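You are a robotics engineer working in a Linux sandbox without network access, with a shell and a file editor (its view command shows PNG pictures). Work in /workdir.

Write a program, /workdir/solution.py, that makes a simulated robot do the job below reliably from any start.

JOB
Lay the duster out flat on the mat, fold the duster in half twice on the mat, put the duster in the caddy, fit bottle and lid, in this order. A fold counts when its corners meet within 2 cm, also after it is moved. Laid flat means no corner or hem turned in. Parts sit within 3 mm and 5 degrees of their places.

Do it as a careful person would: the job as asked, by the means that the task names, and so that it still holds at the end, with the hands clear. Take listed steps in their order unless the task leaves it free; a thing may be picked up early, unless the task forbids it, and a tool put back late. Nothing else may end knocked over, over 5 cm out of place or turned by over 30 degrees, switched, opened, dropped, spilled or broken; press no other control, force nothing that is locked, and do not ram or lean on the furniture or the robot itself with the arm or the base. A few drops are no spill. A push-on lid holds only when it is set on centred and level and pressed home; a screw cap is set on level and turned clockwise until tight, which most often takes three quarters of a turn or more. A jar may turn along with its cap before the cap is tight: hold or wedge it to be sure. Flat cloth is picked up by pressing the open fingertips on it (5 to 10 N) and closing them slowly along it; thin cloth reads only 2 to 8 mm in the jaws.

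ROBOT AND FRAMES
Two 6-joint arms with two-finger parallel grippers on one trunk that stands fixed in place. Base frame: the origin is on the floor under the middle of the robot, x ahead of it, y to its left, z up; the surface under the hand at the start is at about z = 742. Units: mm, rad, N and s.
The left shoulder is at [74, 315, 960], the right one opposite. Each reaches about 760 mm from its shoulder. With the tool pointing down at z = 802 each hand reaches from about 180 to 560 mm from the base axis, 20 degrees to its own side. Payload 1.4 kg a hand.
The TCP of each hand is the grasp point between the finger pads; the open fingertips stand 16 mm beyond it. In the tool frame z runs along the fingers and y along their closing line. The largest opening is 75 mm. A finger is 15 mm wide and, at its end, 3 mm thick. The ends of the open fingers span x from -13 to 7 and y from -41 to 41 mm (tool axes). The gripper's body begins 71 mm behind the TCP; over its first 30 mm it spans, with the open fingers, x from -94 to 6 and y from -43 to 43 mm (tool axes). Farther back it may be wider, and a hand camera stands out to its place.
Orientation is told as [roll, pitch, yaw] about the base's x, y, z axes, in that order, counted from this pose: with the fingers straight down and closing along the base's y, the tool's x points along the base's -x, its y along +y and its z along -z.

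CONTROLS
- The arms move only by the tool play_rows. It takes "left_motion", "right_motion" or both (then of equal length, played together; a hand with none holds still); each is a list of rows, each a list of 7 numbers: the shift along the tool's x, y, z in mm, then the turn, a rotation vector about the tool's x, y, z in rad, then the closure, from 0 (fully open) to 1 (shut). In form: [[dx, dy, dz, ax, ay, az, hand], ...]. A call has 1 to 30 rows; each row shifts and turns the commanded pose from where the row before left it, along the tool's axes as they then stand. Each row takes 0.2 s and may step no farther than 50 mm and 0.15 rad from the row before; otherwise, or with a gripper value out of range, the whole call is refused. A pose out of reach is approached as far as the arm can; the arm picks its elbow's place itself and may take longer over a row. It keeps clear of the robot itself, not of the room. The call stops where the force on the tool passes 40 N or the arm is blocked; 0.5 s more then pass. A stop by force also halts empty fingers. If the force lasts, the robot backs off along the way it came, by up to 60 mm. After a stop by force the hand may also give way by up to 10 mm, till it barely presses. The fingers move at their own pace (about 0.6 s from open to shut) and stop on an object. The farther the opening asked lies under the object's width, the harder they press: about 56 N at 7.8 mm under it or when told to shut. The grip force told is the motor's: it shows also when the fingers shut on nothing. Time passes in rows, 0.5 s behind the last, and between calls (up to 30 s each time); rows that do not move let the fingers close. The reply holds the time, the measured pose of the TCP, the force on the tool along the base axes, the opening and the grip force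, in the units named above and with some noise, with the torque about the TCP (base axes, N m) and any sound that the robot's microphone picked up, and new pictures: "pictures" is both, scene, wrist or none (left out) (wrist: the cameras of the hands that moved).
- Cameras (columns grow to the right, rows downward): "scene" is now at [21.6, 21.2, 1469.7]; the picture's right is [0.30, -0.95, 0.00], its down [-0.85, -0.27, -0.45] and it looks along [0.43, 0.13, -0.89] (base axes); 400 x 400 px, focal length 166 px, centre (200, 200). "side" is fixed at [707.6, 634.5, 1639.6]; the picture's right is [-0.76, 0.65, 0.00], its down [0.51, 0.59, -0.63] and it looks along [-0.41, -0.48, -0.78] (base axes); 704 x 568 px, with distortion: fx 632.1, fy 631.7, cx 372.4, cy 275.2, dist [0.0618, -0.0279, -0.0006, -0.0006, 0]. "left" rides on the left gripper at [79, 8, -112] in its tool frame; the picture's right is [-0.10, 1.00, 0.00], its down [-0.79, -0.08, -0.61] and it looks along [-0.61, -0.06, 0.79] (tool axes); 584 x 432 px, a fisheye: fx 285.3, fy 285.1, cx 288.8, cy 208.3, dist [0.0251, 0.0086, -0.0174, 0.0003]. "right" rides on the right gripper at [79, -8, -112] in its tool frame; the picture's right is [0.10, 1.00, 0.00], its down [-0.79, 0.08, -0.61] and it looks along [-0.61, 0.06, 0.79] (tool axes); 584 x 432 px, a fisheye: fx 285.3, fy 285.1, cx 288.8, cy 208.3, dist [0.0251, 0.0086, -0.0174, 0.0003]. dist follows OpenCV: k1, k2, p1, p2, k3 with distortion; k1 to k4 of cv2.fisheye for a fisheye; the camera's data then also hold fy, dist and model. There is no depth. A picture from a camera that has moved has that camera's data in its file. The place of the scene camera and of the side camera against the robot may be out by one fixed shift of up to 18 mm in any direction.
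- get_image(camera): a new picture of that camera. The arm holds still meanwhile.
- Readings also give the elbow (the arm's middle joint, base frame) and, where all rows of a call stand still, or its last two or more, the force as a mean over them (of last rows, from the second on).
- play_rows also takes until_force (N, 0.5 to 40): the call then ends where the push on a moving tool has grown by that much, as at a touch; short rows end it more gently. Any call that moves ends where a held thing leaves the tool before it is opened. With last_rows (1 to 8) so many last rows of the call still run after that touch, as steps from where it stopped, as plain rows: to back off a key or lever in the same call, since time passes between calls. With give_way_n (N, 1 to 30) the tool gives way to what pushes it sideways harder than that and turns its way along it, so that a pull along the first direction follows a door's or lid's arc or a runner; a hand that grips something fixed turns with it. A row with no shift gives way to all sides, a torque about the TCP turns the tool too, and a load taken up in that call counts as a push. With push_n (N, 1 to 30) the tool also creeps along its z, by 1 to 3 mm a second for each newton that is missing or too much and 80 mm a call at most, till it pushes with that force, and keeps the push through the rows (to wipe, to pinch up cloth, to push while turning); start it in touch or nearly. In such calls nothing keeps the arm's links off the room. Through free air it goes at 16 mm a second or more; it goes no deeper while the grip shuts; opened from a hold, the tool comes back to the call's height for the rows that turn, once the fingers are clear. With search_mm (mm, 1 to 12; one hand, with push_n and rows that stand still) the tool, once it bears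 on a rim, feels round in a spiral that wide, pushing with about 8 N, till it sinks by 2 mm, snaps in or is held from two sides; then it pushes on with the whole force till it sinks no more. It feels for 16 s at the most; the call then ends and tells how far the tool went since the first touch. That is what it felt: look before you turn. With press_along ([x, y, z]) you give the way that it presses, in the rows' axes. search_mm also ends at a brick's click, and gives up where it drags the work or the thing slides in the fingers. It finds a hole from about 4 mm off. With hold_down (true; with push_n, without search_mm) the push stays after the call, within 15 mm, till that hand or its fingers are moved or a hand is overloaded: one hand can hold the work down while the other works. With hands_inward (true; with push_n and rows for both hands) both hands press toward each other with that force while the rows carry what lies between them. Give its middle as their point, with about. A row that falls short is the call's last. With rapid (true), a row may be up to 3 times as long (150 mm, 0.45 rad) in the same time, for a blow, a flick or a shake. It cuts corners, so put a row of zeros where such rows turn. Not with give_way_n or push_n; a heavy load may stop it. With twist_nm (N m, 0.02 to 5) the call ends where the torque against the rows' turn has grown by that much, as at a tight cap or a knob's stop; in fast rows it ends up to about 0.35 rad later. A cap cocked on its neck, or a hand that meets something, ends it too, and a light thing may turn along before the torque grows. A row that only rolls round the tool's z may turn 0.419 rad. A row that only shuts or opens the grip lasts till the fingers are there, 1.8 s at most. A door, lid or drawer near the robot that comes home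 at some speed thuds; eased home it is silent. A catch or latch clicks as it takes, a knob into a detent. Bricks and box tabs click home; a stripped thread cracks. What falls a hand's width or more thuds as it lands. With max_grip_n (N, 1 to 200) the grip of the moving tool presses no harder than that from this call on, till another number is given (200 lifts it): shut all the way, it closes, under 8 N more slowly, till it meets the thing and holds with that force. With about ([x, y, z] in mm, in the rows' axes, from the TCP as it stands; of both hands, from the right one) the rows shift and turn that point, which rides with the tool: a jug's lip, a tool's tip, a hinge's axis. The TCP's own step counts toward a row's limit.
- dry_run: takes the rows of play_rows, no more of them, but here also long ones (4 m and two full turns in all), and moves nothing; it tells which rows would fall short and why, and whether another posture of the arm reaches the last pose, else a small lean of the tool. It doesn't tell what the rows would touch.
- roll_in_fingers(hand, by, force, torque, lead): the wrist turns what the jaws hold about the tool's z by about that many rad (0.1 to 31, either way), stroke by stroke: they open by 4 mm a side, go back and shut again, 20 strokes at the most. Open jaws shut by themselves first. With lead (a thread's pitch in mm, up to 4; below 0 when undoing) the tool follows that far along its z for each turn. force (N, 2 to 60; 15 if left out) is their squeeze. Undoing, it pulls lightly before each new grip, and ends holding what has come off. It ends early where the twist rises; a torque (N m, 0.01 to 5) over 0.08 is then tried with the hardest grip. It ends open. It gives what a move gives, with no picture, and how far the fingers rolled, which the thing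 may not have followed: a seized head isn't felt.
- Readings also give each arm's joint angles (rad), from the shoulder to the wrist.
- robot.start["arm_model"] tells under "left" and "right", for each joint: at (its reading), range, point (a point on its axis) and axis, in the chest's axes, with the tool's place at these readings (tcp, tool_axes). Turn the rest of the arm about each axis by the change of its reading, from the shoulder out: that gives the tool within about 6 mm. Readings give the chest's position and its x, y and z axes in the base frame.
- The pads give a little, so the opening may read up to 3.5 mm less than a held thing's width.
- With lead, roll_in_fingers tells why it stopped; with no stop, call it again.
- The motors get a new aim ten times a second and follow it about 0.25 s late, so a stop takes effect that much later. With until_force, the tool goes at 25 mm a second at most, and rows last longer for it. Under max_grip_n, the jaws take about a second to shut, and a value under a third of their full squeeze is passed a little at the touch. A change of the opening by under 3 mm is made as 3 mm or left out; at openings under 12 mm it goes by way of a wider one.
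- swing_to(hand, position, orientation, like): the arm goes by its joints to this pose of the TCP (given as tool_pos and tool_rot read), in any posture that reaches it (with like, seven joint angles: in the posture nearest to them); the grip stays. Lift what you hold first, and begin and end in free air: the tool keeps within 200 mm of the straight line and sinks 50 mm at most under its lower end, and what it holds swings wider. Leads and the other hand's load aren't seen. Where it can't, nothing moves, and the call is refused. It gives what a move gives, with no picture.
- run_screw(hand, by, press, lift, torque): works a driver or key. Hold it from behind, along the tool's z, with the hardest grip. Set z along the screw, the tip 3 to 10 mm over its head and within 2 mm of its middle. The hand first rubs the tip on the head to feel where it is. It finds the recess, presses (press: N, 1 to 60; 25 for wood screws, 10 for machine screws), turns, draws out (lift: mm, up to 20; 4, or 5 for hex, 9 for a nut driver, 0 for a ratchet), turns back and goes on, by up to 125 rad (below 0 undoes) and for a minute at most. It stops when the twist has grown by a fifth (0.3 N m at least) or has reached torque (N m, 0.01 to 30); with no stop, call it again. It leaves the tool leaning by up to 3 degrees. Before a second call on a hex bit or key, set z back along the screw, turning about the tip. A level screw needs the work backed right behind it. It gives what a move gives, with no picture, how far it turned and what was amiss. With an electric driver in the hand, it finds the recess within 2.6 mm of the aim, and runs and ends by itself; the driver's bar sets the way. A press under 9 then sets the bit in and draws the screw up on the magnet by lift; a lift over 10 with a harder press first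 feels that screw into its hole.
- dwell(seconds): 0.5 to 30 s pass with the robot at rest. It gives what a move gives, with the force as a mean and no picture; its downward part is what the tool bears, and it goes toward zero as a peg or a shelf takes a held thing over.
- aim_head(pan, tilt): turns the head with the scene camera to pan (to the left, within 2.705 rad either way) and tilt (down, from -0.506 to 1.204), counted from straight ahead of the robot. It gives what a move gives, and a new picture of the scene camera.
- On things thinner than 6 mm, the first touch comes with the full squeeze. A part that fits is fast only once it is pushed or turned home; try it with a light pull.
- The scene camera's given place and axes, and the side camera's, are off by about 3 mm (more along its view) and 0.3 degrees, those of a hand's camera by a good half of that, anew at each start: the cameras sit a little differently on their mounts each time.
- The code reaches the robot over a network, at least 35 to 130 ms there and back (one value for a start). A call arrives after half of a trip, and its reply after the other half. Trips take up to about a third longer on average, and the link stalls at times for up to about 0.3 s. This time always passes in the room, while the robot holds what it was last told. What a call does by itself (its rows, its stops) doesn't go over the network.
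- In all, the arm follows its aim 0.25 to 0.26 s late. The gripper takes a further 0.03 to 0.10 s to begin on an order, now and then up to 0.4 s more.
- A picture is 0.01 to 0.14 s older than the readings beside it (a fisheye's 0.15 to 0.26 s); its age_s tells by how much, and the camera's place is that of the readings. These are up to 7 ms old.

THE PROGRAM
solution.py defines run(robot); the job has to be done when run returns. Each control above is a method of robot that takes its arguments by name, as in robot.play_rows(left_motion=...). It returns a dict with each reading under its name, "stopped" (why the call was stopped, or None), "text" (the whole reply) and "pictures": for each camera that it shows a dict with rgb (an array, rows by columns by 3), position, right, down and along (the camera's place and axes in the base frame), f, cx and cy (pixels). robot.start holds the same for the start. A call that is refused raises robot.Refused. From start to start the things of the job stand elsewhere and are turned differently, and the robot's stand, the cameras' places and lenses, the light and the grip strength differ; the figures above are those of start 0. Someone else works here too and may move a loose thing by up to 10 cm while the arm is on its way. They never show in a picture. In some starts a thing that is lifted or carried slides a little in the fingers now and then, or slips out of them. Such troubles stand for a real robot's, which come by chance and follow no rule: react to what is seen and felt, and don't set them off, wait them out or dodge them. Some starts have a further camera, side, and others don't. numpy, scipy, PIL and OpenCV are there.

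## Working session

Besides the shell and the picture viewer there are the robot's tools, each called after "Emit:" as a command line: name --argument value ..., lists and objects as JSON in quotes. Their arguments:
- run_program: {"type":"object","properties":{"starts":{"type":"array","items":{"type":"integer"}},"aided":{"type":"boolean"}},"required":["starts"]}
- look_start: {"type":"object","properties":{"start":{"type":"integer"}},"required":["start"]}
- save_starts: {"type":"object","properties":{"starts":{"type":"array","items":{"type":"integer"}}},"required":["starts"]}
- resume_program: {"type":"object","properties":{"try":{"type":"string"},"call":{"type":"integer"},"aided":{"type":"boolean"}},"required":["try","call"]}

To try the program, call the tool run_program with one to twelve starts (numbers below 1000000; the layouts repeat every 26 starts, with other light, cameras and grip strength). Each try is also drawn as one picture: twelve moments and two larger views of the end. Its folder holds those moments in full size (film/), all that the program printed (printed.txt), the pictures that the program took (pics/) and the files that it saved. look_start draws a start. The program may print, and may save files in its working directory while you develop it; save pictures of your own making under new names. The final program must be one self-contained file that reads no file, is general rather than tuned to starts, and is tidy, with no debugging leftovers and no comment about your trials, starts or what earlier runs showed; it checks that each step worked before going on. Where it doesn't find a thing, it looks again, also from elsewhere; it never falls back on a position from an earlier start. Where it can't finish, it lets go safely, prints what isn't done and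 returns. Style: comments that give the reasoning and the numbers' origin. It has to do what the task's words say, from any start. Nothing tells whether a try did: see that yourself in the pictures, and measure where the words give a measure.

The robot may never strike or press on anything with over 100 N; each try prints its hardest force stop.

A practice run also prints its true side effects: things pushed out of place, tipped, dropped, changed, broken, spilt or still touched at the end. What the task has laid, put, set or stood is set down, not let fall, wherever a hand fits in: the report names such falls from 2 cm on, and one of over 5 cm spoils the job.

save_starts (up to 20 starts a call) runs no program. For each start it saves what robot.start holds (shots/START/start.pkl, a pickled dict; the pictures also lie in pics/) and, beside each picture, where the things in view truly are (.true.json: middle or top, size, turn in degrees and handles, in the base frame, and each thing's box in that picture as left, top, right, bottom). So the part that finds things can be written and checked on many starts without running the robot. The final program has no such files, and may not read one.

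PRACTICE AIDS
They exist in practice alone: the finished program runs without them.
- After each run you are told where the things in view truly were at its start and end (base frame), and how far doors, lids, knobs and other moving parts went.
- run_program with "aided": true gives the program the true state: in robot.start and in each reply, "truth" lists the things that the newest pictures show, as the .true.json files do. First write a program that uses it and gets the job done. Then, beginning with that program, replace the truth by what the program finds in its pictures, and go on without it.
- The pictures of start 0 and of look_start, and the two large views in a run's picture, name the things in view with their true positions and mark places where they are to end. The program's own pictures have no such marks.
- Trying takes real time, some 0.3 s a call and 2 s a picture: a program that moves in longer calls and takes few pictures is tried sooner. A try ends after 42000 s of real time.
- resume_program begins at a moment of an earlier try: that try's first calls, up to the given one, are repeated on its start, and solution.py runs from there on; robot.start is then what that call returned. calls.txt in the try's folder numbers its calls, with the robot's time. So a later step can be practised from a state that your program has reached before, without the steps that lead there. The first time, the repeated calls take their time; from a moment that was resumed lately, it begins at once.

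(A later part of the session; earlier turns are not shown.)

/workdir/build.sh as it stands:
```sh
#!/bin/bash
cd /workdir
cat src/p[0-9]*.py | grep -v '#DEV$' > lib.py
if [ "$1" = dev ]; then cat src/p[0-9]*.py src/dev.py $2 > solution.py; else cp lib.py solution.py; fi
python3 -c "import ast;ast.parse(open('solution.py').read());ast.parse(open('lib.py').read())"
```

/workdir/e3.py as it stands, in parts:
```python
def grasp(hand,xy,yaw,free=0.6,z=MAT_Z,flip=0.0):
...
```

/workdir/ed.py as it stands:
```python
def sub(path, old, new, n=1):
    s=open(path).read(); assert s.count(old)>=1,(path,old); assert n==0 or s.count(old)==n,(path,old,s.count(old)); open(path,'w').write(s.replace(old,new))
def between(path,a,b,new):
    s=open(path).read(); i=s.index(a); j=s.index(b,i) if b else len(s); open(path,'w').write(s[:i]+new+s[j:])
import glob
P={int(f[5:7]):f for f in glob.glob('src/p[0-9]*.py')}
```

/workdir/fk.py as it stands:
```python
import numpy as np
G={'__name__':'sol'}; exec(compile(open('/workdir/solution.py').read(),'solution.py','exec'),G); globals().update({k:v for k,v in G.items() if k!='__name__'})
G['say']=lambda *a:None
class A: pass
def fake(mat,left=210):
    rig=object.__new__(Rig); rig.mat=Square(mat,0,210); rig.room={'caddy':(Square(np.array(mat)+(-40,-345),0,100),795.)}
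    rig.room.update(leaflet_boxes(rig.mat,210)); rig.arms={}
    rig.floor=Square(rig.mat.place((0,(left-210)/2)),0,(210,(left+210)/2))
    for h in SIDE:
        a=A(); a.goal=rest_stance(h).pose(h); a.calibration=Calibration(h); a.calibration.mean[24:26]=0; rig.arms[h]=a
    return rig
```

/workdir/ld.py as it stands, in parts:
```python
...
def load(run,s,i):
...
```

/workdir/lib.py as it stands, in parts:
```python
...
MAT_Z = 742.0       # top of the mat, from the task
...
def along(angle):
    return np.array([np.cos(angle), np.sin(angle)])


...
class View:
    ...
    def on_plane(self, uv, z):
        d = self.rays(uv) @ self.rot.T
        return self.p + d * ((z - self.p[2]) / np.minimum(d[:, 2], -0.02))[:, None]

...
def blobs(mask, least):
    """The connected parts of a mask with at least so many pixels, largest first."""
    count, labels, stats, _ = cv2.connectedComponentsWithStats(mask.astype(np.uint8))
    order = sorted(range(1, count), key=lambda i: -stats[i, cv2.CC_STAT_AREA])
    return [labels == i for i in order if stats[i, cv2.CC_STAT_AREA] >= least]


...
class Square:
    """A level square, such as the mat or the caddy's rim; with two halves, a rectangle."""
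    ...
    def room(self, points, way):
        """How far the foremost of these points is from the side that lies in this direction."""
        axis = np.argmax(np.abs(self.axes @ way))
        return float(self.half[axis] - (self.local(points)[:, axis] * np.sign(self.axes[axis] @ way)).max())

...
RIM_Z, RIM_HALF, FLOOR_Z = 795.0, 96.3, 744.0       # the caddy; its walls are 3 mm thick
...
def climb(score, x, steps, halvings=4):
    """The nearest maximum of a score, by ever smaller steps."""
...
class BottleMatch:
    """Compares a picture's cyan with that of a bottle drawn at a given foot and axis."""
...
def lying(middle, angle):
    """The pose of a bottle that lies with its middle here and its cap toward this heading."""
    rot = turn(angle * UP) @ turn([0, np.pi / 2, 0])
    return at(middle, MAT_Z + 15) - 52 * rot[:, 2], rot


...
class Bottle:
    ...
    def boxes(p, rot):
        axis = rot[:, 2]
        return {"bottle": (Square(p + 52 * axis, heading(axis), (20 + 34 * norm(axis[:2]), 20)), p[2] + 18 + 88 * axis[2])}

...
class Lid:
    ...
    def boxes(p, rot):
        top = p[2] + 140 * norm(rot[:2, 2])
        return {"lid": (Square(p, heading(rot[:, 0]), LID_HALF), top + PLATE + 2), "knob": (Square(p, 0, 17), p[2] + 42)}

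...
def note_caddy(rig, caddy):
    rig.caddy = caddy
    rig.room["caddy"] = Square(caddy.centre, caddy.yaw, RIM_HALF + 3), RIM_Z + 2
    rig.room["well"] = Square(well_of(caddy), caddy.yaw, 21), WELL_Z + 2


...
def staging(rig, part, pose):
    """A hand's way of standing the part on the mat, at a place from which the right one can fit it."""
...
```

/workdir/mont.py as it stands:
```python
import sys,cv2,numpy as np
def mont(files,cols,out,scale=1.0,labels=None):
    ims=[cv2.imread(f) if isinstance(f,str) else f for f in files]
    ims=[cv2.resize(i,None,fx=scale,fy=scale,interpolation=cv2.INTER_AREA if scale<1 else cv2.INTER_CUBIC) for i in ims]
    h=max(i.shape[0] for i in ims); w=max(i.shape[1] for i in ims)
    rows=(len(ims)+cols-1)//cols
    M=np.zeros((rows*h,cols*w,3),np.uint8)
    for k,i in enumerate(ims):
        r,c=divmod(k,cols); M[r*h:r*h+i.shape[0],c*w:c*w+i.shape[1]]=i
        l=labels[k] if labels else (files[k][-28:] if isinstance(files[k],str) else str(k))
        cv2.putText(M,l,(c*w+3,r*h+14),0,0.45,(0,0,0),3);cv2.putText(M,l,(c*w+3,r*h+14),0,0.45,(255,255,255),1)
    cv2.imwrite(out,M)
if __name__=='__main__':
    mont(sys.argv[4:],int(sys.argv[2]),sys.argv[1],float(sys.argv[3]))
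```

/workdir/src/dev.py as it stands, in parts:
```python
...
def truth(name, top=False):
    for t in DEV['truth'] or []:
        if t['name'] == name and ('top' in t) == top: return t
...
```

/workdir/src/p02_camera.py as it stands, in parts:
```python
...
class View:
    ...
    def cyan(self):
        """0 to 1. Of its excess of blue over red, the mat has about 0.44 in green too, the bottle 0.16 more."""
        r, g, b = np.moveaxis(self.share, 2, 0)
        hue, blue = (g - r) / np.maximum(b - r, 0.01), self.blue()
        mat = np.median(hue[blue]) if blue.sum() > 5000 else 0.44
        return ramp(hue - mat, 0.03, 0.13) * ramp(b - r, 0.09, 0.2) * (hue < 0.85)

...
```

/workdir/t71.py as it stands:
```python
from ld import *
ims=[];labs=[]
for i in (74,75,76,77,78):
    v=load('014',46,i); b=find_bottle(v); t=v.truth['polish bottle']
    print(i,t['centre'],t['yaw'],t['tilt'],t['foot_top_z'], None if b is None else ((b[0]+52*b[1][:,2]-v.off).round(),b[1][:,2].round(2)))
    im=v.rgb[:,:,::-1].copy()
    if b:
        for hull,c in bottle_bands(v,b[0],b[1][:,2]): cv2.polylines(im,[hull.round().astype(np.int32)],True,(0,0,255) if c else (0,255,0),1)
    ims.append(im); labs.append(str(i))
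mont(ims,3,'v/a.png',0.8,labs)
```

View /workdir/v/a.png

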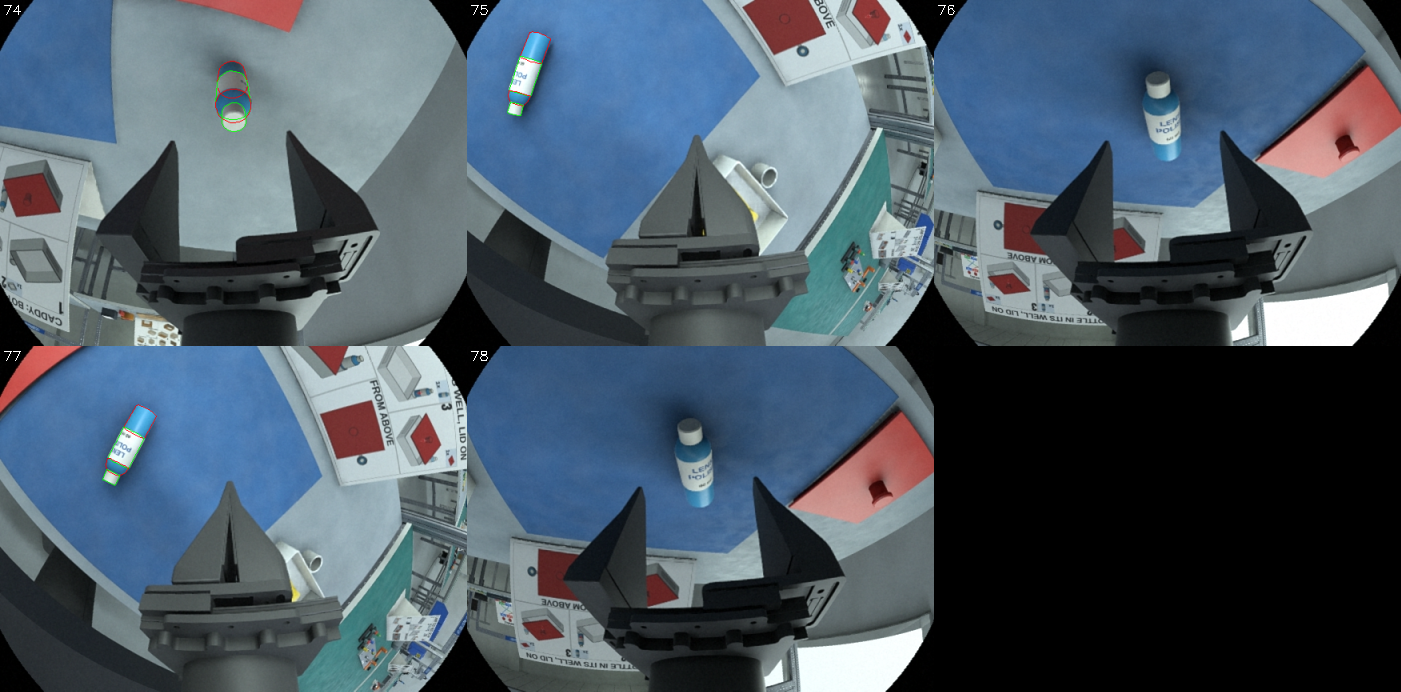

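```bash
cd /workdir && sed -n 1,127p src/p02_camera.py; cat > t72.py <<'E'
from ld import *
v=load('014',46,76); c=v.cyan(); t=v.truth['polish bottle']
f,r=lying(np.array(t['centre'])[:2]+v.off[:2],np.radians(114+90))
print(BottleMatch(v,c,f+52*r[:,2],110)(f,r[:,2]))
for p in [(288,190),(284,118),(250,118),(320,190),(284,60),(100,100)]: print(p,v.smooth[p[1],p[0]].round(),v.share[p[1],p[0]].round(3),c[p[1],p[0]])
cv2.imwrite('v/a.png',np.hstack([v.rgb[:,:,::-1],np.dstack([(c*255).astype(np.uint8)]*3)]))
E
python3 t72.py
```

```text
# ----------------------------------------------------------------------------
# Cameras and colours
# ----------------------------------------------------------------------------

class View:
    """One picture with its lens and its place."""

    def __init__(self, picture):
        self.rgb = np.asarray(picture["rgb"])
        self.p = np.array(picture["position"], float)
        axes = np.array([picture["right"], picture["down"], picture["along"]], float)
        self.rot = Rotation.from_matrix(axes.T).as_matrix()
        self.focal = np.array([picture["f"], picture.get("fy", picture["f"])], float)
        self.centre = np.array([picture["cx"], picture["cy"]], float) - 0.5   # pixel middles are whole numbers here
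        self.fisheye = np.array(picture["dist"][:4]) if picture.get("model") == "fisheye" else None
        self.smooth = cv2.GaussianBlur(self.rgb.astype(np.float32), (0, 0), 0.7)
        # Shares of red, green and blue don't depend on the light; the 20 calms the noise in the dark.
        self.share = self.smooth / (self.smooth.sum(2, keepdims=True) + 20)

    def _stretch(self, theta):
        return 1 + sum(k * theta ** (2 * i + 2) for i, k in enumerate(self.fisheye))

    def rays(self, uv):
        """Unit rays of pixels, in the camera's axes."""
        m = (np.reshape(uv, (-1, 2)) - self.centre) / self.focal
        radius = np.maximum(np.hypot(*m.T), 1e-9)
        theta = np.arctan(radius)
        if self.fisheye is not None:
            for _ in range(8):
                theta = radius / self._stretch(theta)
        return np.c_[m * (np.sin(theta) / radius)[:, None], np.cos(theta)]

    def project(self, points):
        c = (np.reshape(points, (-1, 3)) - self.p) @ self.rot
        radius = np.maximum(np.hypot(c[:, 0], c[:, 1]), 1e-9)
        theta = np.minimum(np.arctan2(radius, c[:, 2]), 1.4)
        out = np.tan(theta) if self.fisheye is None else theta * self._stretch(theta)
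        return c[:, :2] * (out / radius)[:, None] * self.focal + self.centre

    def on_plane(self, uv, z):
        d = self.rays(uv) @ self.rot.T
        return self.p + d * ((z - self.p[2]) / np.minimum(d[:, 2], -0.02))[:, None]

    def inside(self, uv, border=3):
        """In the frame and, for a fisheye, in its image circle (radius about 305 px)."""
        rows, cols = self.rgb.shape[:2]
        ok = np.all((uv >= border) & (uv <= np.array([cols, rows]) - 1 - border), axis=-1)
        return ok & (np.linalg.norm(uv - self.centre, axis=-1) < 300 - border)

    # The mat has about 0.3 more blue than red in its shares, the bluish-grey table under 0.08.
    def blue(self):
        r, g, b = np.moveaxis(self.share, 2, 0)
        return (b - r > 0.16) & (b - g > 0.07)

    def yellowness(self):
        """About 0.3 on the duster, 0 on anything grey, below 0 on the mat and the lid."""
        r, g, b = np.moveaxis(self.share, 2, 0)
        return np.minimum(r, g) - b - np.maximum(r - g - 0.1, 0)

    def yellow(self):
        return self.yellowness() > 0.11

    def cyan(self):
        """0 to 1. Of its excess of blue over red, the mat has about 0.44 in green too, the bottle 0.16 more."""
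        r, g, b = np.moveaxis(self.share, 2, 0)
        hue, blue = (g - r) / np.maximum(b - r, 0.01), self.blue()
        mat = np.median(hue[blue]) if blue.sum() > 5000 else 0.44
        return ramp(hue - mat, 0.03, 0.13) * ramp(b - r, 0.09, 0.2) * (hue < 0.85)

    def ridges(self):
        """Thin bright lines stand out here, by about 0.17 for the caddy's rim."""
        shade = np.log(self.rgb.sum(2, dtype=np.float32) + 30)
        return cv2.GaussianBlur(shade, (0, 0), 0.8) - cv2.GaussianBlur(shade, (0, 0), 2.5)

    def red(self):
        r, g, b = np.moveaxis(self.share, 2, 0)
        return (r - g > 0.10) & (g - b < 0.06)

    def grey(self):
        return np.ptp(self.share, axis=2) < 0.12


def hand_camera(hand):
    """Place and axes of a hand's camera in its tool frame, as the task gives them."""
    s = SIDE[hand]
    axes = np.array([[-0.10 * s, 1.0, 0.0], [-0.79, -0.08 * s, -0.61], [-0.61, -0.06 * s, 0.79]])
    return np.array([79.0, 8.0 * s, -112.0]), Rotation.from_matrix(axes.T).as_matrix()


def behind_gripper(uv, width):
    """Which pixels of a hand's picture its own gripper may hide (outline read off the pictures)."""
    across, v = np.abs(uv[..., 0] - 290), uv[..., 1]
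    inner = width * 0.98   # the fingertips part by about 2 px for each mm of opening
    finger = (v > 155) & (across > 0.85 * inner - 8) & (across < inner + 14 + (v - 155) * (0.6 + width / 220))
    return finger | ((v > 285) & (across < 215))


def sample(image, uv):
    return ndimage.map_coordinates(image, [uv[..., 1], uv[..., 0]], order=1, mode="nearest")


def blobs(mask, least):
    """The connected parts of a mask with at least so many pixels, largest first."""
    count, labels, stats, _ = cv2.connectedComponentsWithStats(mask.astype(np.uint8))
    order = sorted(range(1, count), key=lambda i: -stats[i, cv2.CC_STAT_AREA])
    return [labels == i for i in order if stats[i, cv2.CC_STAT_AREA] >= least]


def outline(mask, step=2):
    """Points on the outer border of a mask, with their outward normals."""
    contours, _ = cv2.findContours(mask.astype(np.uint8), cv2.RETR_EXTERNAL, cv2.CHAIN_APPROX_NONE)
    uv = np.vstack([c[::step, 0] for c in contours] + [np.zeros((0, 2))]).astype(float)
    soft = cv2.GaussianBlur(mask.astype(np.float32), (0, 0), 2.5)
    normal = -np.c_[sample(cv2.Sobel(soft, -1, 1, 0), uv), sample(cv2.Sobel(soft, -1, 0, 1), uv)]
    return uv, normal / (np.linalg.norm(normal, axis=1, keepdims=True) + 1e-9)


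def sharpen_edge(image, uv, normal):
    """Moves border points along their normals to where `image` rises most."""
    steps = np.arange(-3.5, 4.6, 0.5)
    profile = sample(image, uv[:, None] + steps[:, None] * normal[:, None])
    rise = np.maximum(np.diff(profile, axis=1), 0) ** 2
    return uv + normal * ((rise @ (steps[1:] - 0.25)) / (rise.sum(1) + 1e-9))[:, None]


0.6659222841262817
(288, 190) [ 73. 151. 195.] [0.166 0.344 0.444] 1.0
(284, 118) [178. 192. 184.] [0.311 0.334 0.32 ] 0.0
(250, 118) [41. 64. 90.] [0.192 0.297 0.418] 0.0
(320, 190) [ 75. 112. 155.] [0.207 0.309 0.429] 0.0
(284, 60) [ 48.  77. 109.] [0.19  0.303 0.428] 0.0
(100, 100) [ 60.  97. 142.] [0.187 0.306 0.445] 0.0
```

View /workdir/v/a.png

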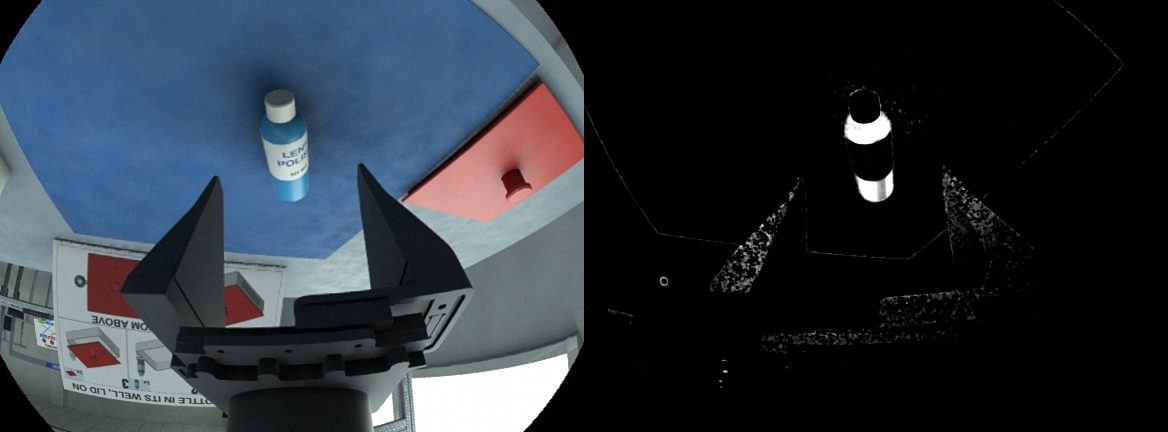

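```bash
cd /workdir && cat > t72.py <<'E'
from ld import *
v=load('014',46,76); cyan=v.cyan(); t=v.truth['polish bottle']; view=v
patches = [np.argwhere(part).mean(0)[::-1] for part in blobs((cyan > 0.5) & ~view.covered, 25)[:8]]
print(np.round(patches), np.array(t['centre'])+v.off, np.radians(204))
for patch in patches[:3]:
    base = view.on_plane(patch, MAT_Z + 15)[0]
    match = BottleMatch(view, cyan, base, 110)
    def score(x):
        foot, rot = lying(x[:2], x[2]); return match(foot, rot[:, 2])
    first = max((np.r_[base[:2] + 36 * along(angle), angle] for angle in np.arange(0, 2 * np.pi, 0.2)), key=score)
    print(base.round(),first.round(2),score(first),climb(score, first, (3, 3, 0.08)))
E
python3 t72.py
```

```text
[[283. 130.]
 [292. 188.]] [372.99874842 149.96388797 758.        ] 3.5604716740684323
[355. 141. 757.] [388.53 155.24   0.4 ] 0.31235194206237793 (array([393.77859736, 157.48517713,   0.4       ]), 0.31920090317726135)
[425. 173. 757.] [410.   205.27   2.  ] 0.27645087242126465 (array([411.12391613, 205.64031443,   2.02      ]), 0.2775307595729828)
```

```bash
cd /workdir && python3 - <<'E'
from ed import *
sub(P[5],"""        base = view.on_plane(patch, MAT_Z + 15)[0]
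""","""        base = view.on_plane(patch, MAT_Z + 24)[0]
""")
sub(P[5],"""            first = max((np.r_[base[:2] + 36 * along(angle), angle] for angle in np.arange(0, 2 * np.pi, 0.2)), key=score)
""","""            first = max((np.r_[base[:2] + reach * along(angle), angle]
                         for angle in np.arange(0, 2 * np.pi, 0.2) for reach in (-30, 32, 44)), key=score)
""")
E
./build.sh; python3 t71.py; cat > t73.py <<'E'
from fk import *
import time
for mat in [(380,-50),(480,100)]:
  for off in [(0,0),(-100,100),(100,-100),(0,280),(120,380),(-90,400),(150,-260),(180,-350)]:
    out=[]; t=time.time()
    for ang in np.arange(0,6.2,np.pi/4):
        rig=fake(mat); rig.caddy=Square(np.array(mat)+(-40,-345),0,RIM_HALF); note_caddy(rig,rig.caddy)
        pose=lying(np.array(mat)+off,ang); rig.room.update(Bottle.boxes(*pose))
        try: tr=staging(rig,Bottle,pose); out.append(tr.hand[0]+'%.1f'%np.arccos(-tr.grasp[1][2,2]))
        except Failed: out.append('----')
    print(mat,off,out,'%.0fs'%(time.time()-t),flush=True)
E
timeout 550 python3 t73.py
```

```text
74 [505.0, 457.0, 792.0] -162.0 0 [740.0, 844.0] (array([504., 456., 793.]), array([0., 0., 1.]))
75 [375.0, 149.0, 758.0] 114.0 90 [735.0, 780.0] (array([375., 149., 757.]), array([-0.91, -0.42,  0.  ]))
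76 [375.0, 149.0, 758.0] 114.0 90 [735.0, 780.0] (array([378., 150., 757.]), array([-0.91, -0.41,  0.  ]))
77 [375.0, 149.0, 758.0] 114.0 90 [735.0, 780.0] (array([375., 149., 757.]), array([-0.91, -0.41,  0.  ]))
78 [375.0, 149.0, 758.0] 114.0 90 [735.0, 780.0] (array([378., 150., 757.]), array([-0.91, -0.41,  0.  ]))
(380, -50) (0, 0) ['----', 'l0.4', 'l0.4', 'l0.4', 'l0.4', 'l0.4', 'r0.4', 'r0.4'] 2s
(380, -50) (-100, 100) ['l0.4', 'l0.4', 'l0.4', '----', '----', '----', 'r0.4', 'r0.4'] 5s
(380, -50) (100, -100) ['----', '----', 'l0.8', 'l0.6', 'l0.8', 'r0.4', 'r0.4', '----'] 3s
(380, -50) (0, 280) ['----', 'l0.4', 'l0.4', 'l0.4', 'l0.4', 'l0.4', 'l0.4', '----'] 2s
(380, -50) (120, 380) ['----', '----', 'l0.4', 'l0.4', 'l0.4', 'l0.4', 'l0.4', '----'] 2s
(380, -50) (-90, 400) ['l0.4', 'l0.4', 'l0.4', '----', '----', '----', 'l0.4', 'l0.4'] 2s
(380, -50) (150, -260) ['----', '----', 'r0.4', 'r0.4', 'r0.4', 'r0.4', 'r0.4', '----'] 2s
(380, -50) (180, -350) ['----', '----', 'r0.4', 'r0.4', 'r0.4', 'r0.4', '----', '----'] 2s
(480, 100) (0, 0) ['----', '----', 'l0.4', 'l0.4', 'l0.4', 'l0.4', 'r0.6', '----'] 5s
(480, 100) (-100, 100) ['----', 'l0.4', 'l0.4', 'l0.4', 'l0.4', 'l0.4', 'l0.4', '----'] 4s
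(480, 100) (100, -100) ['----', '----', '----', 'l0.5', 'l0.6', 'r0.5', '----', '----'] 2s
(480, 100) (0, 280) ['----', '----', 'l0.4', 'l0.4', 'l0.4', 'l0.4', 'l0.4', '----'] 4s
(480, 100) (120, 380) ['----', '----', '----', 'l0.6', 'l0.4', 'l0.4', '----', '----'] 2s
(480, 100) (-90, 400) ['----', '----', '----', 'l0.4', 'l0.4', 'l0.4', 'l0.4', 'l0.4'] 6s
(480, 100) (150, -260) ['----', '----', '----', '----', 'r0.5', 'r0.5', '----', '----'] 1s
(480, 100) (180, -350) ['----', '----', '----', '----', 'r0.5', '----', '----', '----'] 1s
```

```bash
cd /workdir && cat src/p08_opening.py
```

```text
# ----------------------------------------------------------------------------
# Opening the duster out
# ----------------------------------------------------------------------------

def work_square(rig):
    """Where the duster is laid out: well on the mat, and as near both arms as that allows."""
    return Square(rig.floor.nearest((410, 0), DUSTER / 2 + 22), rig.floor.yaw, DUSTER / 2)


def shake(rig, hands):
    """Flaps the hanging duster to and fro; folds that only friction keeps fall open."""
    beats = [(-35, 70), (35, 0), (-35, 70), (35, 0), (-35, 70), (0, 0)]
    rig.follow([poses_of(rig.shifted(hands, at(ahead * rig.floor.axes[0], up))) for ahead, up in np.repeat(beats, 2, axis=0)],
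               still=4, rapid=True)


def draw_out(rig, hand):
    """Lifts the duster by one hand and trails it across the mat, ending low and still holding it."""
    floor, stance = rig.floor, rig.arms[hand].stance
    near, wide = max(floor.local(np.array([310.0, 0.0]))[0], -150), SIDE[hand] * (floor.half[1] - 30)
    start, end, middle = floor.place((near + 150, -wide)), floor.place((near, wide)), work_square(rig).centre
    park(rig, [OTHER[hand]])

    def over(place, height, yaw, most=1.8, pitch=0.0):
        return {hand: Stance(at(place, MAT_Z + height), wrist_yaw(hand, place, yaw, most), pitch)}

    # It is lifted over the middle of the mat, where a slip does no harm. Its diagonal is 417 mm.
    rig.line((over((stance.tips[:2] + middle) / 2, max(200, stance.tips[2] - MAT_Z), stance.yaw), 35), (over(middle, 425, stance.yaw, 0.8), 40))
    if hand in holding(rig):
        shake(rig, [hand])
        back = heading(start - end)
        rig.line((over(start, 425, back, 0.3), 40), still=1)
        # At the end the hand leans away from the duster, to make room for the other.
        rig.line((over(start + 100 * unit(end - start), 385, back, 0.5), 30), (over(end, 70, back, 1.0, 0.6), 30))


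class Spreading(TwoHands):
    """The way in which both hands, from these stances, lift the duster, stretch it and lay it down.

    `overhang` tells how far the held hem is beyond each hand's jaws."""

    TOP = DUSTER + 20

    def __init__(self, rig, stances, body, grips=None):
        super().__init__(stances)
        self.rig, self.floor = rig, rig.floor
        self.twist = wrap(self.floor.yaw + np.pi / 2 - self.line)
        # The held hem is drawn away from the robot or toward it, whichever keeps the same
        # face up: turning the duster over would twist the corners in the jaws.
        self.way = 1 if cross2(along(self.line), body - self.middle) > -25 else -1
        self.overhang = dict.fromkeys(SIDE, 20.0)
        if grips:
            out = -self.way * left_of(unit((grips["left"].spot.tip - grips["right"].spot.tip)[:2]))
            self.overhang = {hand: np.clip(grip.overhang(out), 10, 62) for hand, grip in grips.items()}
        beyond = np.mean([*self.overhang.values()])
        # Along the mat: the duster ends 22 mm inside its edge, or where the hands can still stand upright.
        # A run of 400 mm drags the free hem 100 mm, as far as the arms' reach and the leaflet allow.
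        origin = self.floor.local(np.zeros(2))[0]
        edge = self.floor.half[0] - 22
        self.end = self.way * np.clip(self.way * (origin + 395) + 130, DUSTER - edge - beyond, edge - beyond)
        self.start = np.clip(self.end - 400 * self.way, origin + 200, min(MAT_HALF + 15, origin + 720))
        self.hang = np.clip(self.start, origin + 300, origin + 480)
        self.length = DUSTER - beyond

    def over(self, middle, height, twist, width):
        """Hands that are near each other lean apart."""
        inward = -0.6 * ramp(width, 280, 170) * along(self.line + twist)
        return {hand: stance.swung(SIDE[hand] * inward) for hand, stance in super().over(middle, height, twist, width).items()}

    def hold_at(self, ahead, height, width):
        """The hold so far along the mat; a wide one moves toward the mat's middle."""
        play = max(self.floor.half[1] - 30 - max(width, DUSTER) / 2, 0)
        middle = self.floor.place((ahead, np.clip(self.floor.local(np.zeros(2))[1], -play, play)))
        return self.over(middle, height, self.twist, width)

    def lift(self):
        width = max(self.width - 12, min(self.width, 220), 160)
        top = self.hold_at(self.hang, self.TOP, width)
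        centre = (top["left"].tips + top["right"].tips)[:2] / 2
        return [(self.over(self.middle + (centre - self.middle) * share, height, share * self.twist, width), 35)
                for share, height in ((0.1, 120), (0.4, 220), (0.8, 290))] + [(top, 35)]

    def landing(self, width):
        """The stances at the end, and how far the hands must turn against the duster to have them."""
        ends, cost = self.hold_at(self.end, 3, width), 0.0
        for hand, stance in ends.items():
            stance = stance.moved(at(self.way * (DUSTER - self.length - self.overhang[hand]) * self.floor.axes[0], 0))
            found = stances_at(self.rig, hand, stance.tips, [stance.yaw], [stance.pitch] if width < 220 else PITCHES)
            ends[hand] = found[0][1] if found else stance
            cost += abs(wrap(ends[hand].yaw - bearing(hand, stance.tips)) - self.yaw(hand, stance.tips, self.twist)) + (not found)
        if self.rig.stance_gap(ends) < 0:
            return self.hold_at(self.end, 5, width), cost + 1
        return ends, cost

    def is_clear(self):
        return all(self.rig.stance_gap(stances) > -8 for stances in straight(self.stances, self.lift()))

    def stretch(self):
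        """Parts the hands until the soft arms stay behind their command, and tells the width.

        While it is less than a hem's, they pull harder: a fold may be all that holds."""
        arms = self.rig.arms
        width = norm(arms["left"].stance.tips - arms["right"].stance.tips)
        while width < DUSTER * np.sqrt(2) and len(holding(self.rig)) == 2:
            width += 22
            self.rig.line((self.hold_at(self.hang, self.TOP, width), 12), still=1)
            reached = norm(arms["left"].tips() - arms["right"].tips())
            if width - reached > (13 if reached > 245 else 32):
                return max(reached - (4 if reached > 245 else 10), 150)
        return width

    def run(self):
        """Ends on the mat, still holding, and tells how wide the hold is."""
        rig, way = self.rig, self.way
        rig.line(*self.lift())
        width = self.stretch()
        if len(holding(rig)) < 2:
            return 0
        ends, cost = self.landing(width)
        back, out = at(-way * self.floor.axes[0], 0), at(self.floor.axes[1], 0)
        flap = max(DUSTER - self.length - 21, 20)    # what hangs over in front, beyond the top of the pinched loop
        say('lay way', way, 'start', float(self.start), 'end', float(self.end), 'twist', self.twist, 'width', width, 'overhang', np.array([*self.overhang.values()]), 'cost', float(cost)) #DEV

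        def near_end(behind, height, inward=0.0):
            return {hand: s.moved(behind * back + height * UP - inward * SIDE[hand] * out) for hand, s in ends.items()}

        # The free hem meets the mat while the hands move on, so it trails instead of curling under.
        # For the same reason the hands back up as the held hem comes down.
        rig.line((self.hold_at(self.start, self.length + 20, width), 30),
                 (self.hold_at(self.start + 120 * way, self.length - 45, width), 26),
                 (near_end(0, flap + 22), 30), (near_end(0, flap - 6), 10), (near_end(0.8 * flap, 2, 2), 6))
        return width


def best_pair(rig, duster, least, pinched):
    """Grips for both hands on what is most likely one hem, or None if no pair is worth `least`.

    Once the duster lies fairly open, only a hem of full length has both its corners free. The
    corners that were `pinched` last are better left to hang and trail, which smooths them."""
    pairs, fairly_open = [], ramp(duster.spread, 0.55, 0.7)
    for i, a in enumerate(duster.corners[:5]):
        for b in duster.corners[i + 1:9]:
            length = norm(a.tip - b.tip)
            worth = a.quality * (0.35 + 0.65 * ramp(b.quality, 0, 0.8))
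            worth *= 0.3 + 0.7 * ramp(duster.bulge(a.tip, b.tip), 30, 12)
            worth *= 0.15 + 0.85 * ramp(length, 170 + 65 * fairly_open, 265 + 18 * fairly_open) * ramp(length, 330, 307)
            worth *= (1 - 0.15 * fairly_open) ** sum(norm(c.tip[:2] - place[:2]) < 75 for c in (a, b) for place in pinched)
            if worth > least and 200 < length < 370:
                pairs += [(worth, a, b), (worth, b, a)]
    best = least, None
    for worth, left, right in sorted(pairs, key=lambda p: -p[0]):
        if worth <= best[0] or left.tip[1] < right.tip[1] - 110:
            continue
        choices = [{"left": a, "right": b} for a in spot_grips(rig, "left", left, toward=(right.tip - left.tip)[:2])[:7]
                   for b in spot_grips(rig, "right", right, toward=(left.tip - right.tip)[:2])[:7]]
        for grips in sorted(choices, key=lambda grips: grips["left"].cost + grips["right"].cost)[:18]:
            spreading = Spreading(rig, {hand: grip.shut() for hand, grip in grips.items()}, duster.centre, grips)
            value = worth * np.exp(-0.1 * (grips["left"].cost + grips["right"].cost) - 0.06 * abs(spreading.twist))
            if value > best[0]:
                value *= np.exp(-0.25 * spreading.landing(260)[1])
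            if value > best[0] and grips_gap(rig, grips) > 0 and spreading.is_clear():
                best = value, grips
    say('pair', best[0], least) #DEV
    return best[1]


def best_first_grip(rig, duster, hem):
    """One hand's grip on the likeliest corner, or on its longer hem; the hand on the mat's side trails it out more easily."""
    best = 0.0, None
    for corner in duster.corners[:6]:
        longer = int(np.argmax(corner.runs))
        spot = corner.hem_spot(longer, min(corner.runs[longer] - 25, 110)) if hem and corner.runs[longer] > 75 else corner
        for hand in SIDE:
            for grip in spot_grips(rig, hand, spot)[:1]:
                value = corner.quality * np.exp(-0.25 * grip.cost + SIDE[hand] * (rig.mat.centre[1] - 40) / 500)
                best = max(best, (value, {hand: grip}), key=lambda b: b[0])
    return best[1]


def best_second_grip(rig, hand, duster):
    """The free hand's grip on the trailed-out duster: the held corner's neighbour, if that shows.

    The opposite corner would give two stacked triangles, so a point on one of its hems is taken instead.
    If the duster is still a lump, its far end will do, as the stretch opens it."""
    held, best = rig.arms[OTHER[hand]].stance, (0.0, None)
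    end = duster.border[np.argmax(np.linalg.norm(duster.border - held.tips[:2], axis=1))]
    spots = [(0.03, Spot(end, unit(end - held.tips[:2]), duster.eye))]
    for corner in duster.corners[:8]:
        length = norm(corner.tip - held.tips)
        if length > 335:
            spots.append((0.15 * corner.quality, corner))
            spots += [(corner.quality * (0.3 + 0.6 * ramp(run, 75, 155)), corner.hem_spot(hem, min(run - 25, 130)))
                      for hem, run in enumerate(corner.runs) if run >= 75]
        elif length > 130:
            neighbour = ramp(length, 215, 245) * ramp(length, 305, 280)
            spots.append((corner.quality * (0.2 + 0.4 * ramp(length, 130, 205) + 1.6 * neighbour), corner))
    for worth, spot in sorted(spots, key=lambda s: -s[0]):
        for grip in spot_grips(rig, hand, spot)[:8] if worth > best[0] else []:
            spreading = Spreading(rig, {hand: grip.shut(), OTHER[hand]: held}, duster.centre)
            if grips_gap(rig, {hand: grip}) > 0 and spreading.is_clear():
                best = max(best, (worth * np.exp(-0.15 * grip.cost), {hand: grip}), key=lambda b: b[0])
                break
    say('second', best[0], [(round(float(w), 2), int(norm(s.tip - held.tips))) for w, s in spots]) #DEV
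    return best[1]


def fetch(rig):
    """Finds the duster in the caddy or anywhere on the table, and trails it back onto the mat."""
    def finder(view, place):
        try:
            duster = Duster([view], place.centre, 230)
        except Failed:
            return None
        return duster if rig.mat.local(duster.centre)[0] < MAT_HALF else None   # the leaflet shows a duster too

    duster = search(rig, "duster", finder, [Square(rig.caddy.centre, 0, 150)] + table_places(rig, -1))
    others = [box for name, (box, _) in rig.room.items() if name not in ("caddy", "lid")]
    contour = duster.border.astype(np.float32)

    def worth(place):
        """Well inside its outline, and clear of the caddy's walls and the other things."""
        clear = min(abs(rig.caddy.outside(place)), *(box.distance(place) for box in others))
        return min(cv2.pointPolygonTest(contour, place, True), 30) + min(clear, 55) - 0.02 * norm(place - duster.centre)

    place = np.array(max(product(*np.linspace(contour.min(0), contour.max(0), 21).T), key=worth), float)
    hand = "left" if place[1] > 0 else "right"
    park(rig, [OTHER[hand]])
    grip = Grip(None, Stance(at(place, MAT_Z + 3), bearing(hand, place)), 44, np.zeros(2), 0)
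    if pinch(rig, {hand: grip}):
        rig.line(({hand: rig.arms[hand].stance.raised_to(MAT_Z + 380)}, 30))
        draw_out(rig, hand)
        set_down(rig)


def spread_once(rig, duster, stuck, pinched):
    """One round of opening the duster out. Every round tends to free more of its hem and corners."""
    best = duster.corners[0].quality if duster.corners else 0
    least = max(best * (0.2 - 0.17 * ramp(duster.spread, 0.4, 0.8)), 0.02)
    grips = None if stuck else best_pair(rig, duster, least, pinched)
    if grips is None:
        grips = best_first_grip(rig, duster, hem=stuck % 2 == 0 and stuck > 0)
        if grips is None:
            raise Failed("no corner of the duster is in reach")
        park(rig, [hand for hand in SIDE if hand not in grips])
    if len(take_hold(rig, grips)) == 1:
        draw_out(rig, holding(rig)[0])
    for last in (False, False, True):
        if len(holding(rig)) == 1:
            free, grips = OTHER[holding(rig)[0]], None
            duster = survey(rig, [free], Square(work_square(rig).place((-20, 30 * SIDE[free])), 0, 150), 380)
            second = duster and best_second_grip(rig, free, duster)
            if second:
                take_hold(rig, second)
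        if len(holding(rig)) < 2:
            break
        width = Spreading(rig, {hand: arm.stance for hand, arm in rig.arms.items()}, duster.centre, grips).run()
        if len(holding(rig)) < 2:
            break
        if last or width < DUSTER + 20:
            let_go(rig, SIDE)
            break
        # Held wider than a hem, it lies as two stacked triangles, and their tip is next to both held corners.
        free = min(SIDE, key=lambda hand: getattr(rig.arms[hand].grip.spot, "quality", 0) - (rig.arms[hand].width > 2.9))
        say('diagonal', width, 'free', free) #DEV
        let_go(rig, [free])
        rig.line(({OTHER[free]: rig.arms[OTHER[free]].stance.moved(15 * UP).swung(-0.3 * SIDE[OTHER[free]] * rig.floor.axes[1])}, 10))
    # With one hand left on it, it is trailed out and set down rather than dropped.
    for hand in holding(rig):
        if rig.arms[hand].stance.tips[2] > MAT_Z + 100:
            draw_out(rig, hand)
    set_down(rig)


class Hem:
    """One of the four sides of a duster that lies roughly square, from its outline's farthest points."""

    def __init__(self, duster, tips, index):
        a, b, c, d = np.roll(tips, -index, axis=0)
        self.ends, self.way, self.lack = (a, b), unit(b - a), DUSTER - norm(b - a)
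        self.out, self.bulge = -left_of(self.way), duster.bulge(a, b)
        self.slack = DUSTER - (norm(c - b) + norm(a - d)) / 2   # what the duster lacks behind this hem


def hems_of(duster, mat):
    tips = duster.tips(duster.rectangle(mat.axes[0]))
    return [Hem(duster, tips, index) for index in range(4)]


def iron(rig, hem, outward):
    """Shut fingertips press on both corners of a hem, drag it outward and then pull it taut.

    That draws out ridges and pleats, and makes none of its own, as a pinch would."""
    ends = [(end + 15 * side * hem.way - 13 * hem.out, -side * hem.way) for end, side in zip(hem.ends, (1, -1))]
    outward = np.clip(rig.floor.room(hem.ends, hem.out) - 16, 0, outward)
    # It is also drawn sideways if an end is off the mat, or would be once it is taut.
    rooms = [rig.floor.room(hem.ends, apart) - 12 - np.clip(hem.lack, 0, 70) / 2 for _, apart in ends]
    aside = (np.clip(-rooms[0], 0, max(rooms[1], 0)) - np.clip(-rooms[1], 0, max(rooms[0], 0))) * hem.way
    best = np.inf, None, None
    for order in (dict(zip(SIDE, ends)), dict(zip(SIDE, ends[::-1]))):
        legs = [{hand: outward * hem.out + aside + 5 * apart for hand, (_, apart) in order.items()},
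                {hand: 6 * hem.out + (14 + np.clip(hem.lack, 0, 70) / 2) * apart for hand, (_, apart) in order.items()}]
        found = [stances_at(rig, hand, at(place, MAT_Z + 2), bearing(hand, place) + np.array([0, 1.3, -1.3]))[:4]
                 for hand, (place, _) in order.items()]
        for (cost_left, left), (cost_right, right) in product(*found):
            starts = rig.kept_apart({"left": left, "right": right})
            cost = cost_left + cost_right + 2 * norm(starts["left"].pointing() - left.pointing())
            steps = [{hand: s.moved(at(sum(leg[hand] for leg in legs[:done]) + np.zeros(2), height)) for hand, s in starts.items()}
                     for done, height in ((0, 60), (0, 0), (1, 0), (2, 0))]
            if cost < best[0] and rig.stance_gap(*steps) > -3:
                best = cost, starts, legs
    cost, starts, legs = best
    say('IRON', *hem.ends, 'lack', hem.lack, 'bulge', hem.bulge, 'slack', float(hem.slack), 'outward', float(outward), 'aside', aside, 'cost', float(cost)) #DEV
    if starts is None:
        return False
    for arm in rig.arms.values():
        arm.closure = 1.0
    rig.swing({hand: s.moved(60 * UP) for hand, s in starts.items()})
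    rig.line(({hand: s.moved(12 * UP) for hand, s in starts.items()}, 20), still=1)
    rig.settle(SIDE, tries=1)
    rig.line((starts, 10))
    rig.press(SIDE, 4)
    rig.slide(legs, 4)
    rise(rig, SIDE)
    return True


class Opener:
    """Chooses the next step toward a flat duster, and remembers what has been tried."""

    def __init__(self, rig):
        self.rig = rig
        self.before, self.stuck = 0.0, 0
        self.pinched, self.ironed = [], []     # where the hands last held it; the ways it has been ironed since

    def hems_to_iron(self, duster):
        """The hem that was held comes first, as the slack lies there; then the worst of the others."""
        hems = hems_of(duster, self.rig.mat)
        if duster.spread < 0.7 or max(max(hem.lack, 1.5 * hem.bulge) for hem in hems) > 95 or len(self.ironed) >= 4:
            return
        for hem in hems:
            hem.done = sum(hem.out @ way > 0.7 for way in self.ironed)
            hem.held = bool(self.pinched) and hem.out @ unit(np.mean(self.pinched, axis=0)[:2] - duster.centre) > 0.7
            hem.off = 8 - self.rig.floor.room(duster.border, -hem.out)
        for hem in hems:
            if hem.held and not hem.done and max(hem.slack, hem.lack, hem.bulge) > 7:
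                yield hem, max(hem.slack + 12, hem.off + 10, 15)
        for hem in sorted(hems, key=lambda hem: -hem.lack - hem.bulge):
            if not hem.done and (hem.lack > 9 or hem.bulge > 7 or hem.off > 4 or self.rig.mat.outside(np.array(hem.ends)).max() > -3):
                yield hem, max(hem.bulge + 8, hem.off + 10)

    def is_done(self, duster):
        """A corner or hem that is turned in shortens a side or bends it by 20 mm or more; less than that are ripples.

        Those are ironed out too, as long as that promises to help."""
        hems, mat = hems_of(duster, self.rig.mat), self.rig.mat
        say('flat?', 'lack', np.array([h.lack for h in hems]), 'bulge', np.array([h.bulge for h in hems]), 'out', float(mat.outside(duster.border).max()), 'yaw', heading(hems[0].way)) #DEV
        ripples = 11 if len(self.ironed) < 2 and any(self.hems_to_iron(duster)) else 17
        return (not duster.unseen and duster.spread > 0.965 and mat.outside(duster.border).max() < 0
                and all(max(hem.lack, 1.3 * hem.bulge) < ripples for hem in hems))

    def step(self, duster):
        for hem, outward in self.hems_to_iron(duster):
            self.ironed.append(hem.out)
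            if iron(self.rig, hem, outward):
                return
        # A round that opened nothing would only repeat itself: two layers were pinched as one.
        failed = duster.spread < min(self.before + 0.03, 0.62) or (abs(duster.spread - self.before) < 0.004 and duster.spread < 0.9)
        self.stuck, self.before, self.ironed = self.stuck + failed, 0.0 if failed else duster.spread, []
        spread_once(self.rig, duster, self.stuck * failed, self.pinched)
        self.pinched = [arm.tips() for arm in self.rig.arms.values()]
```

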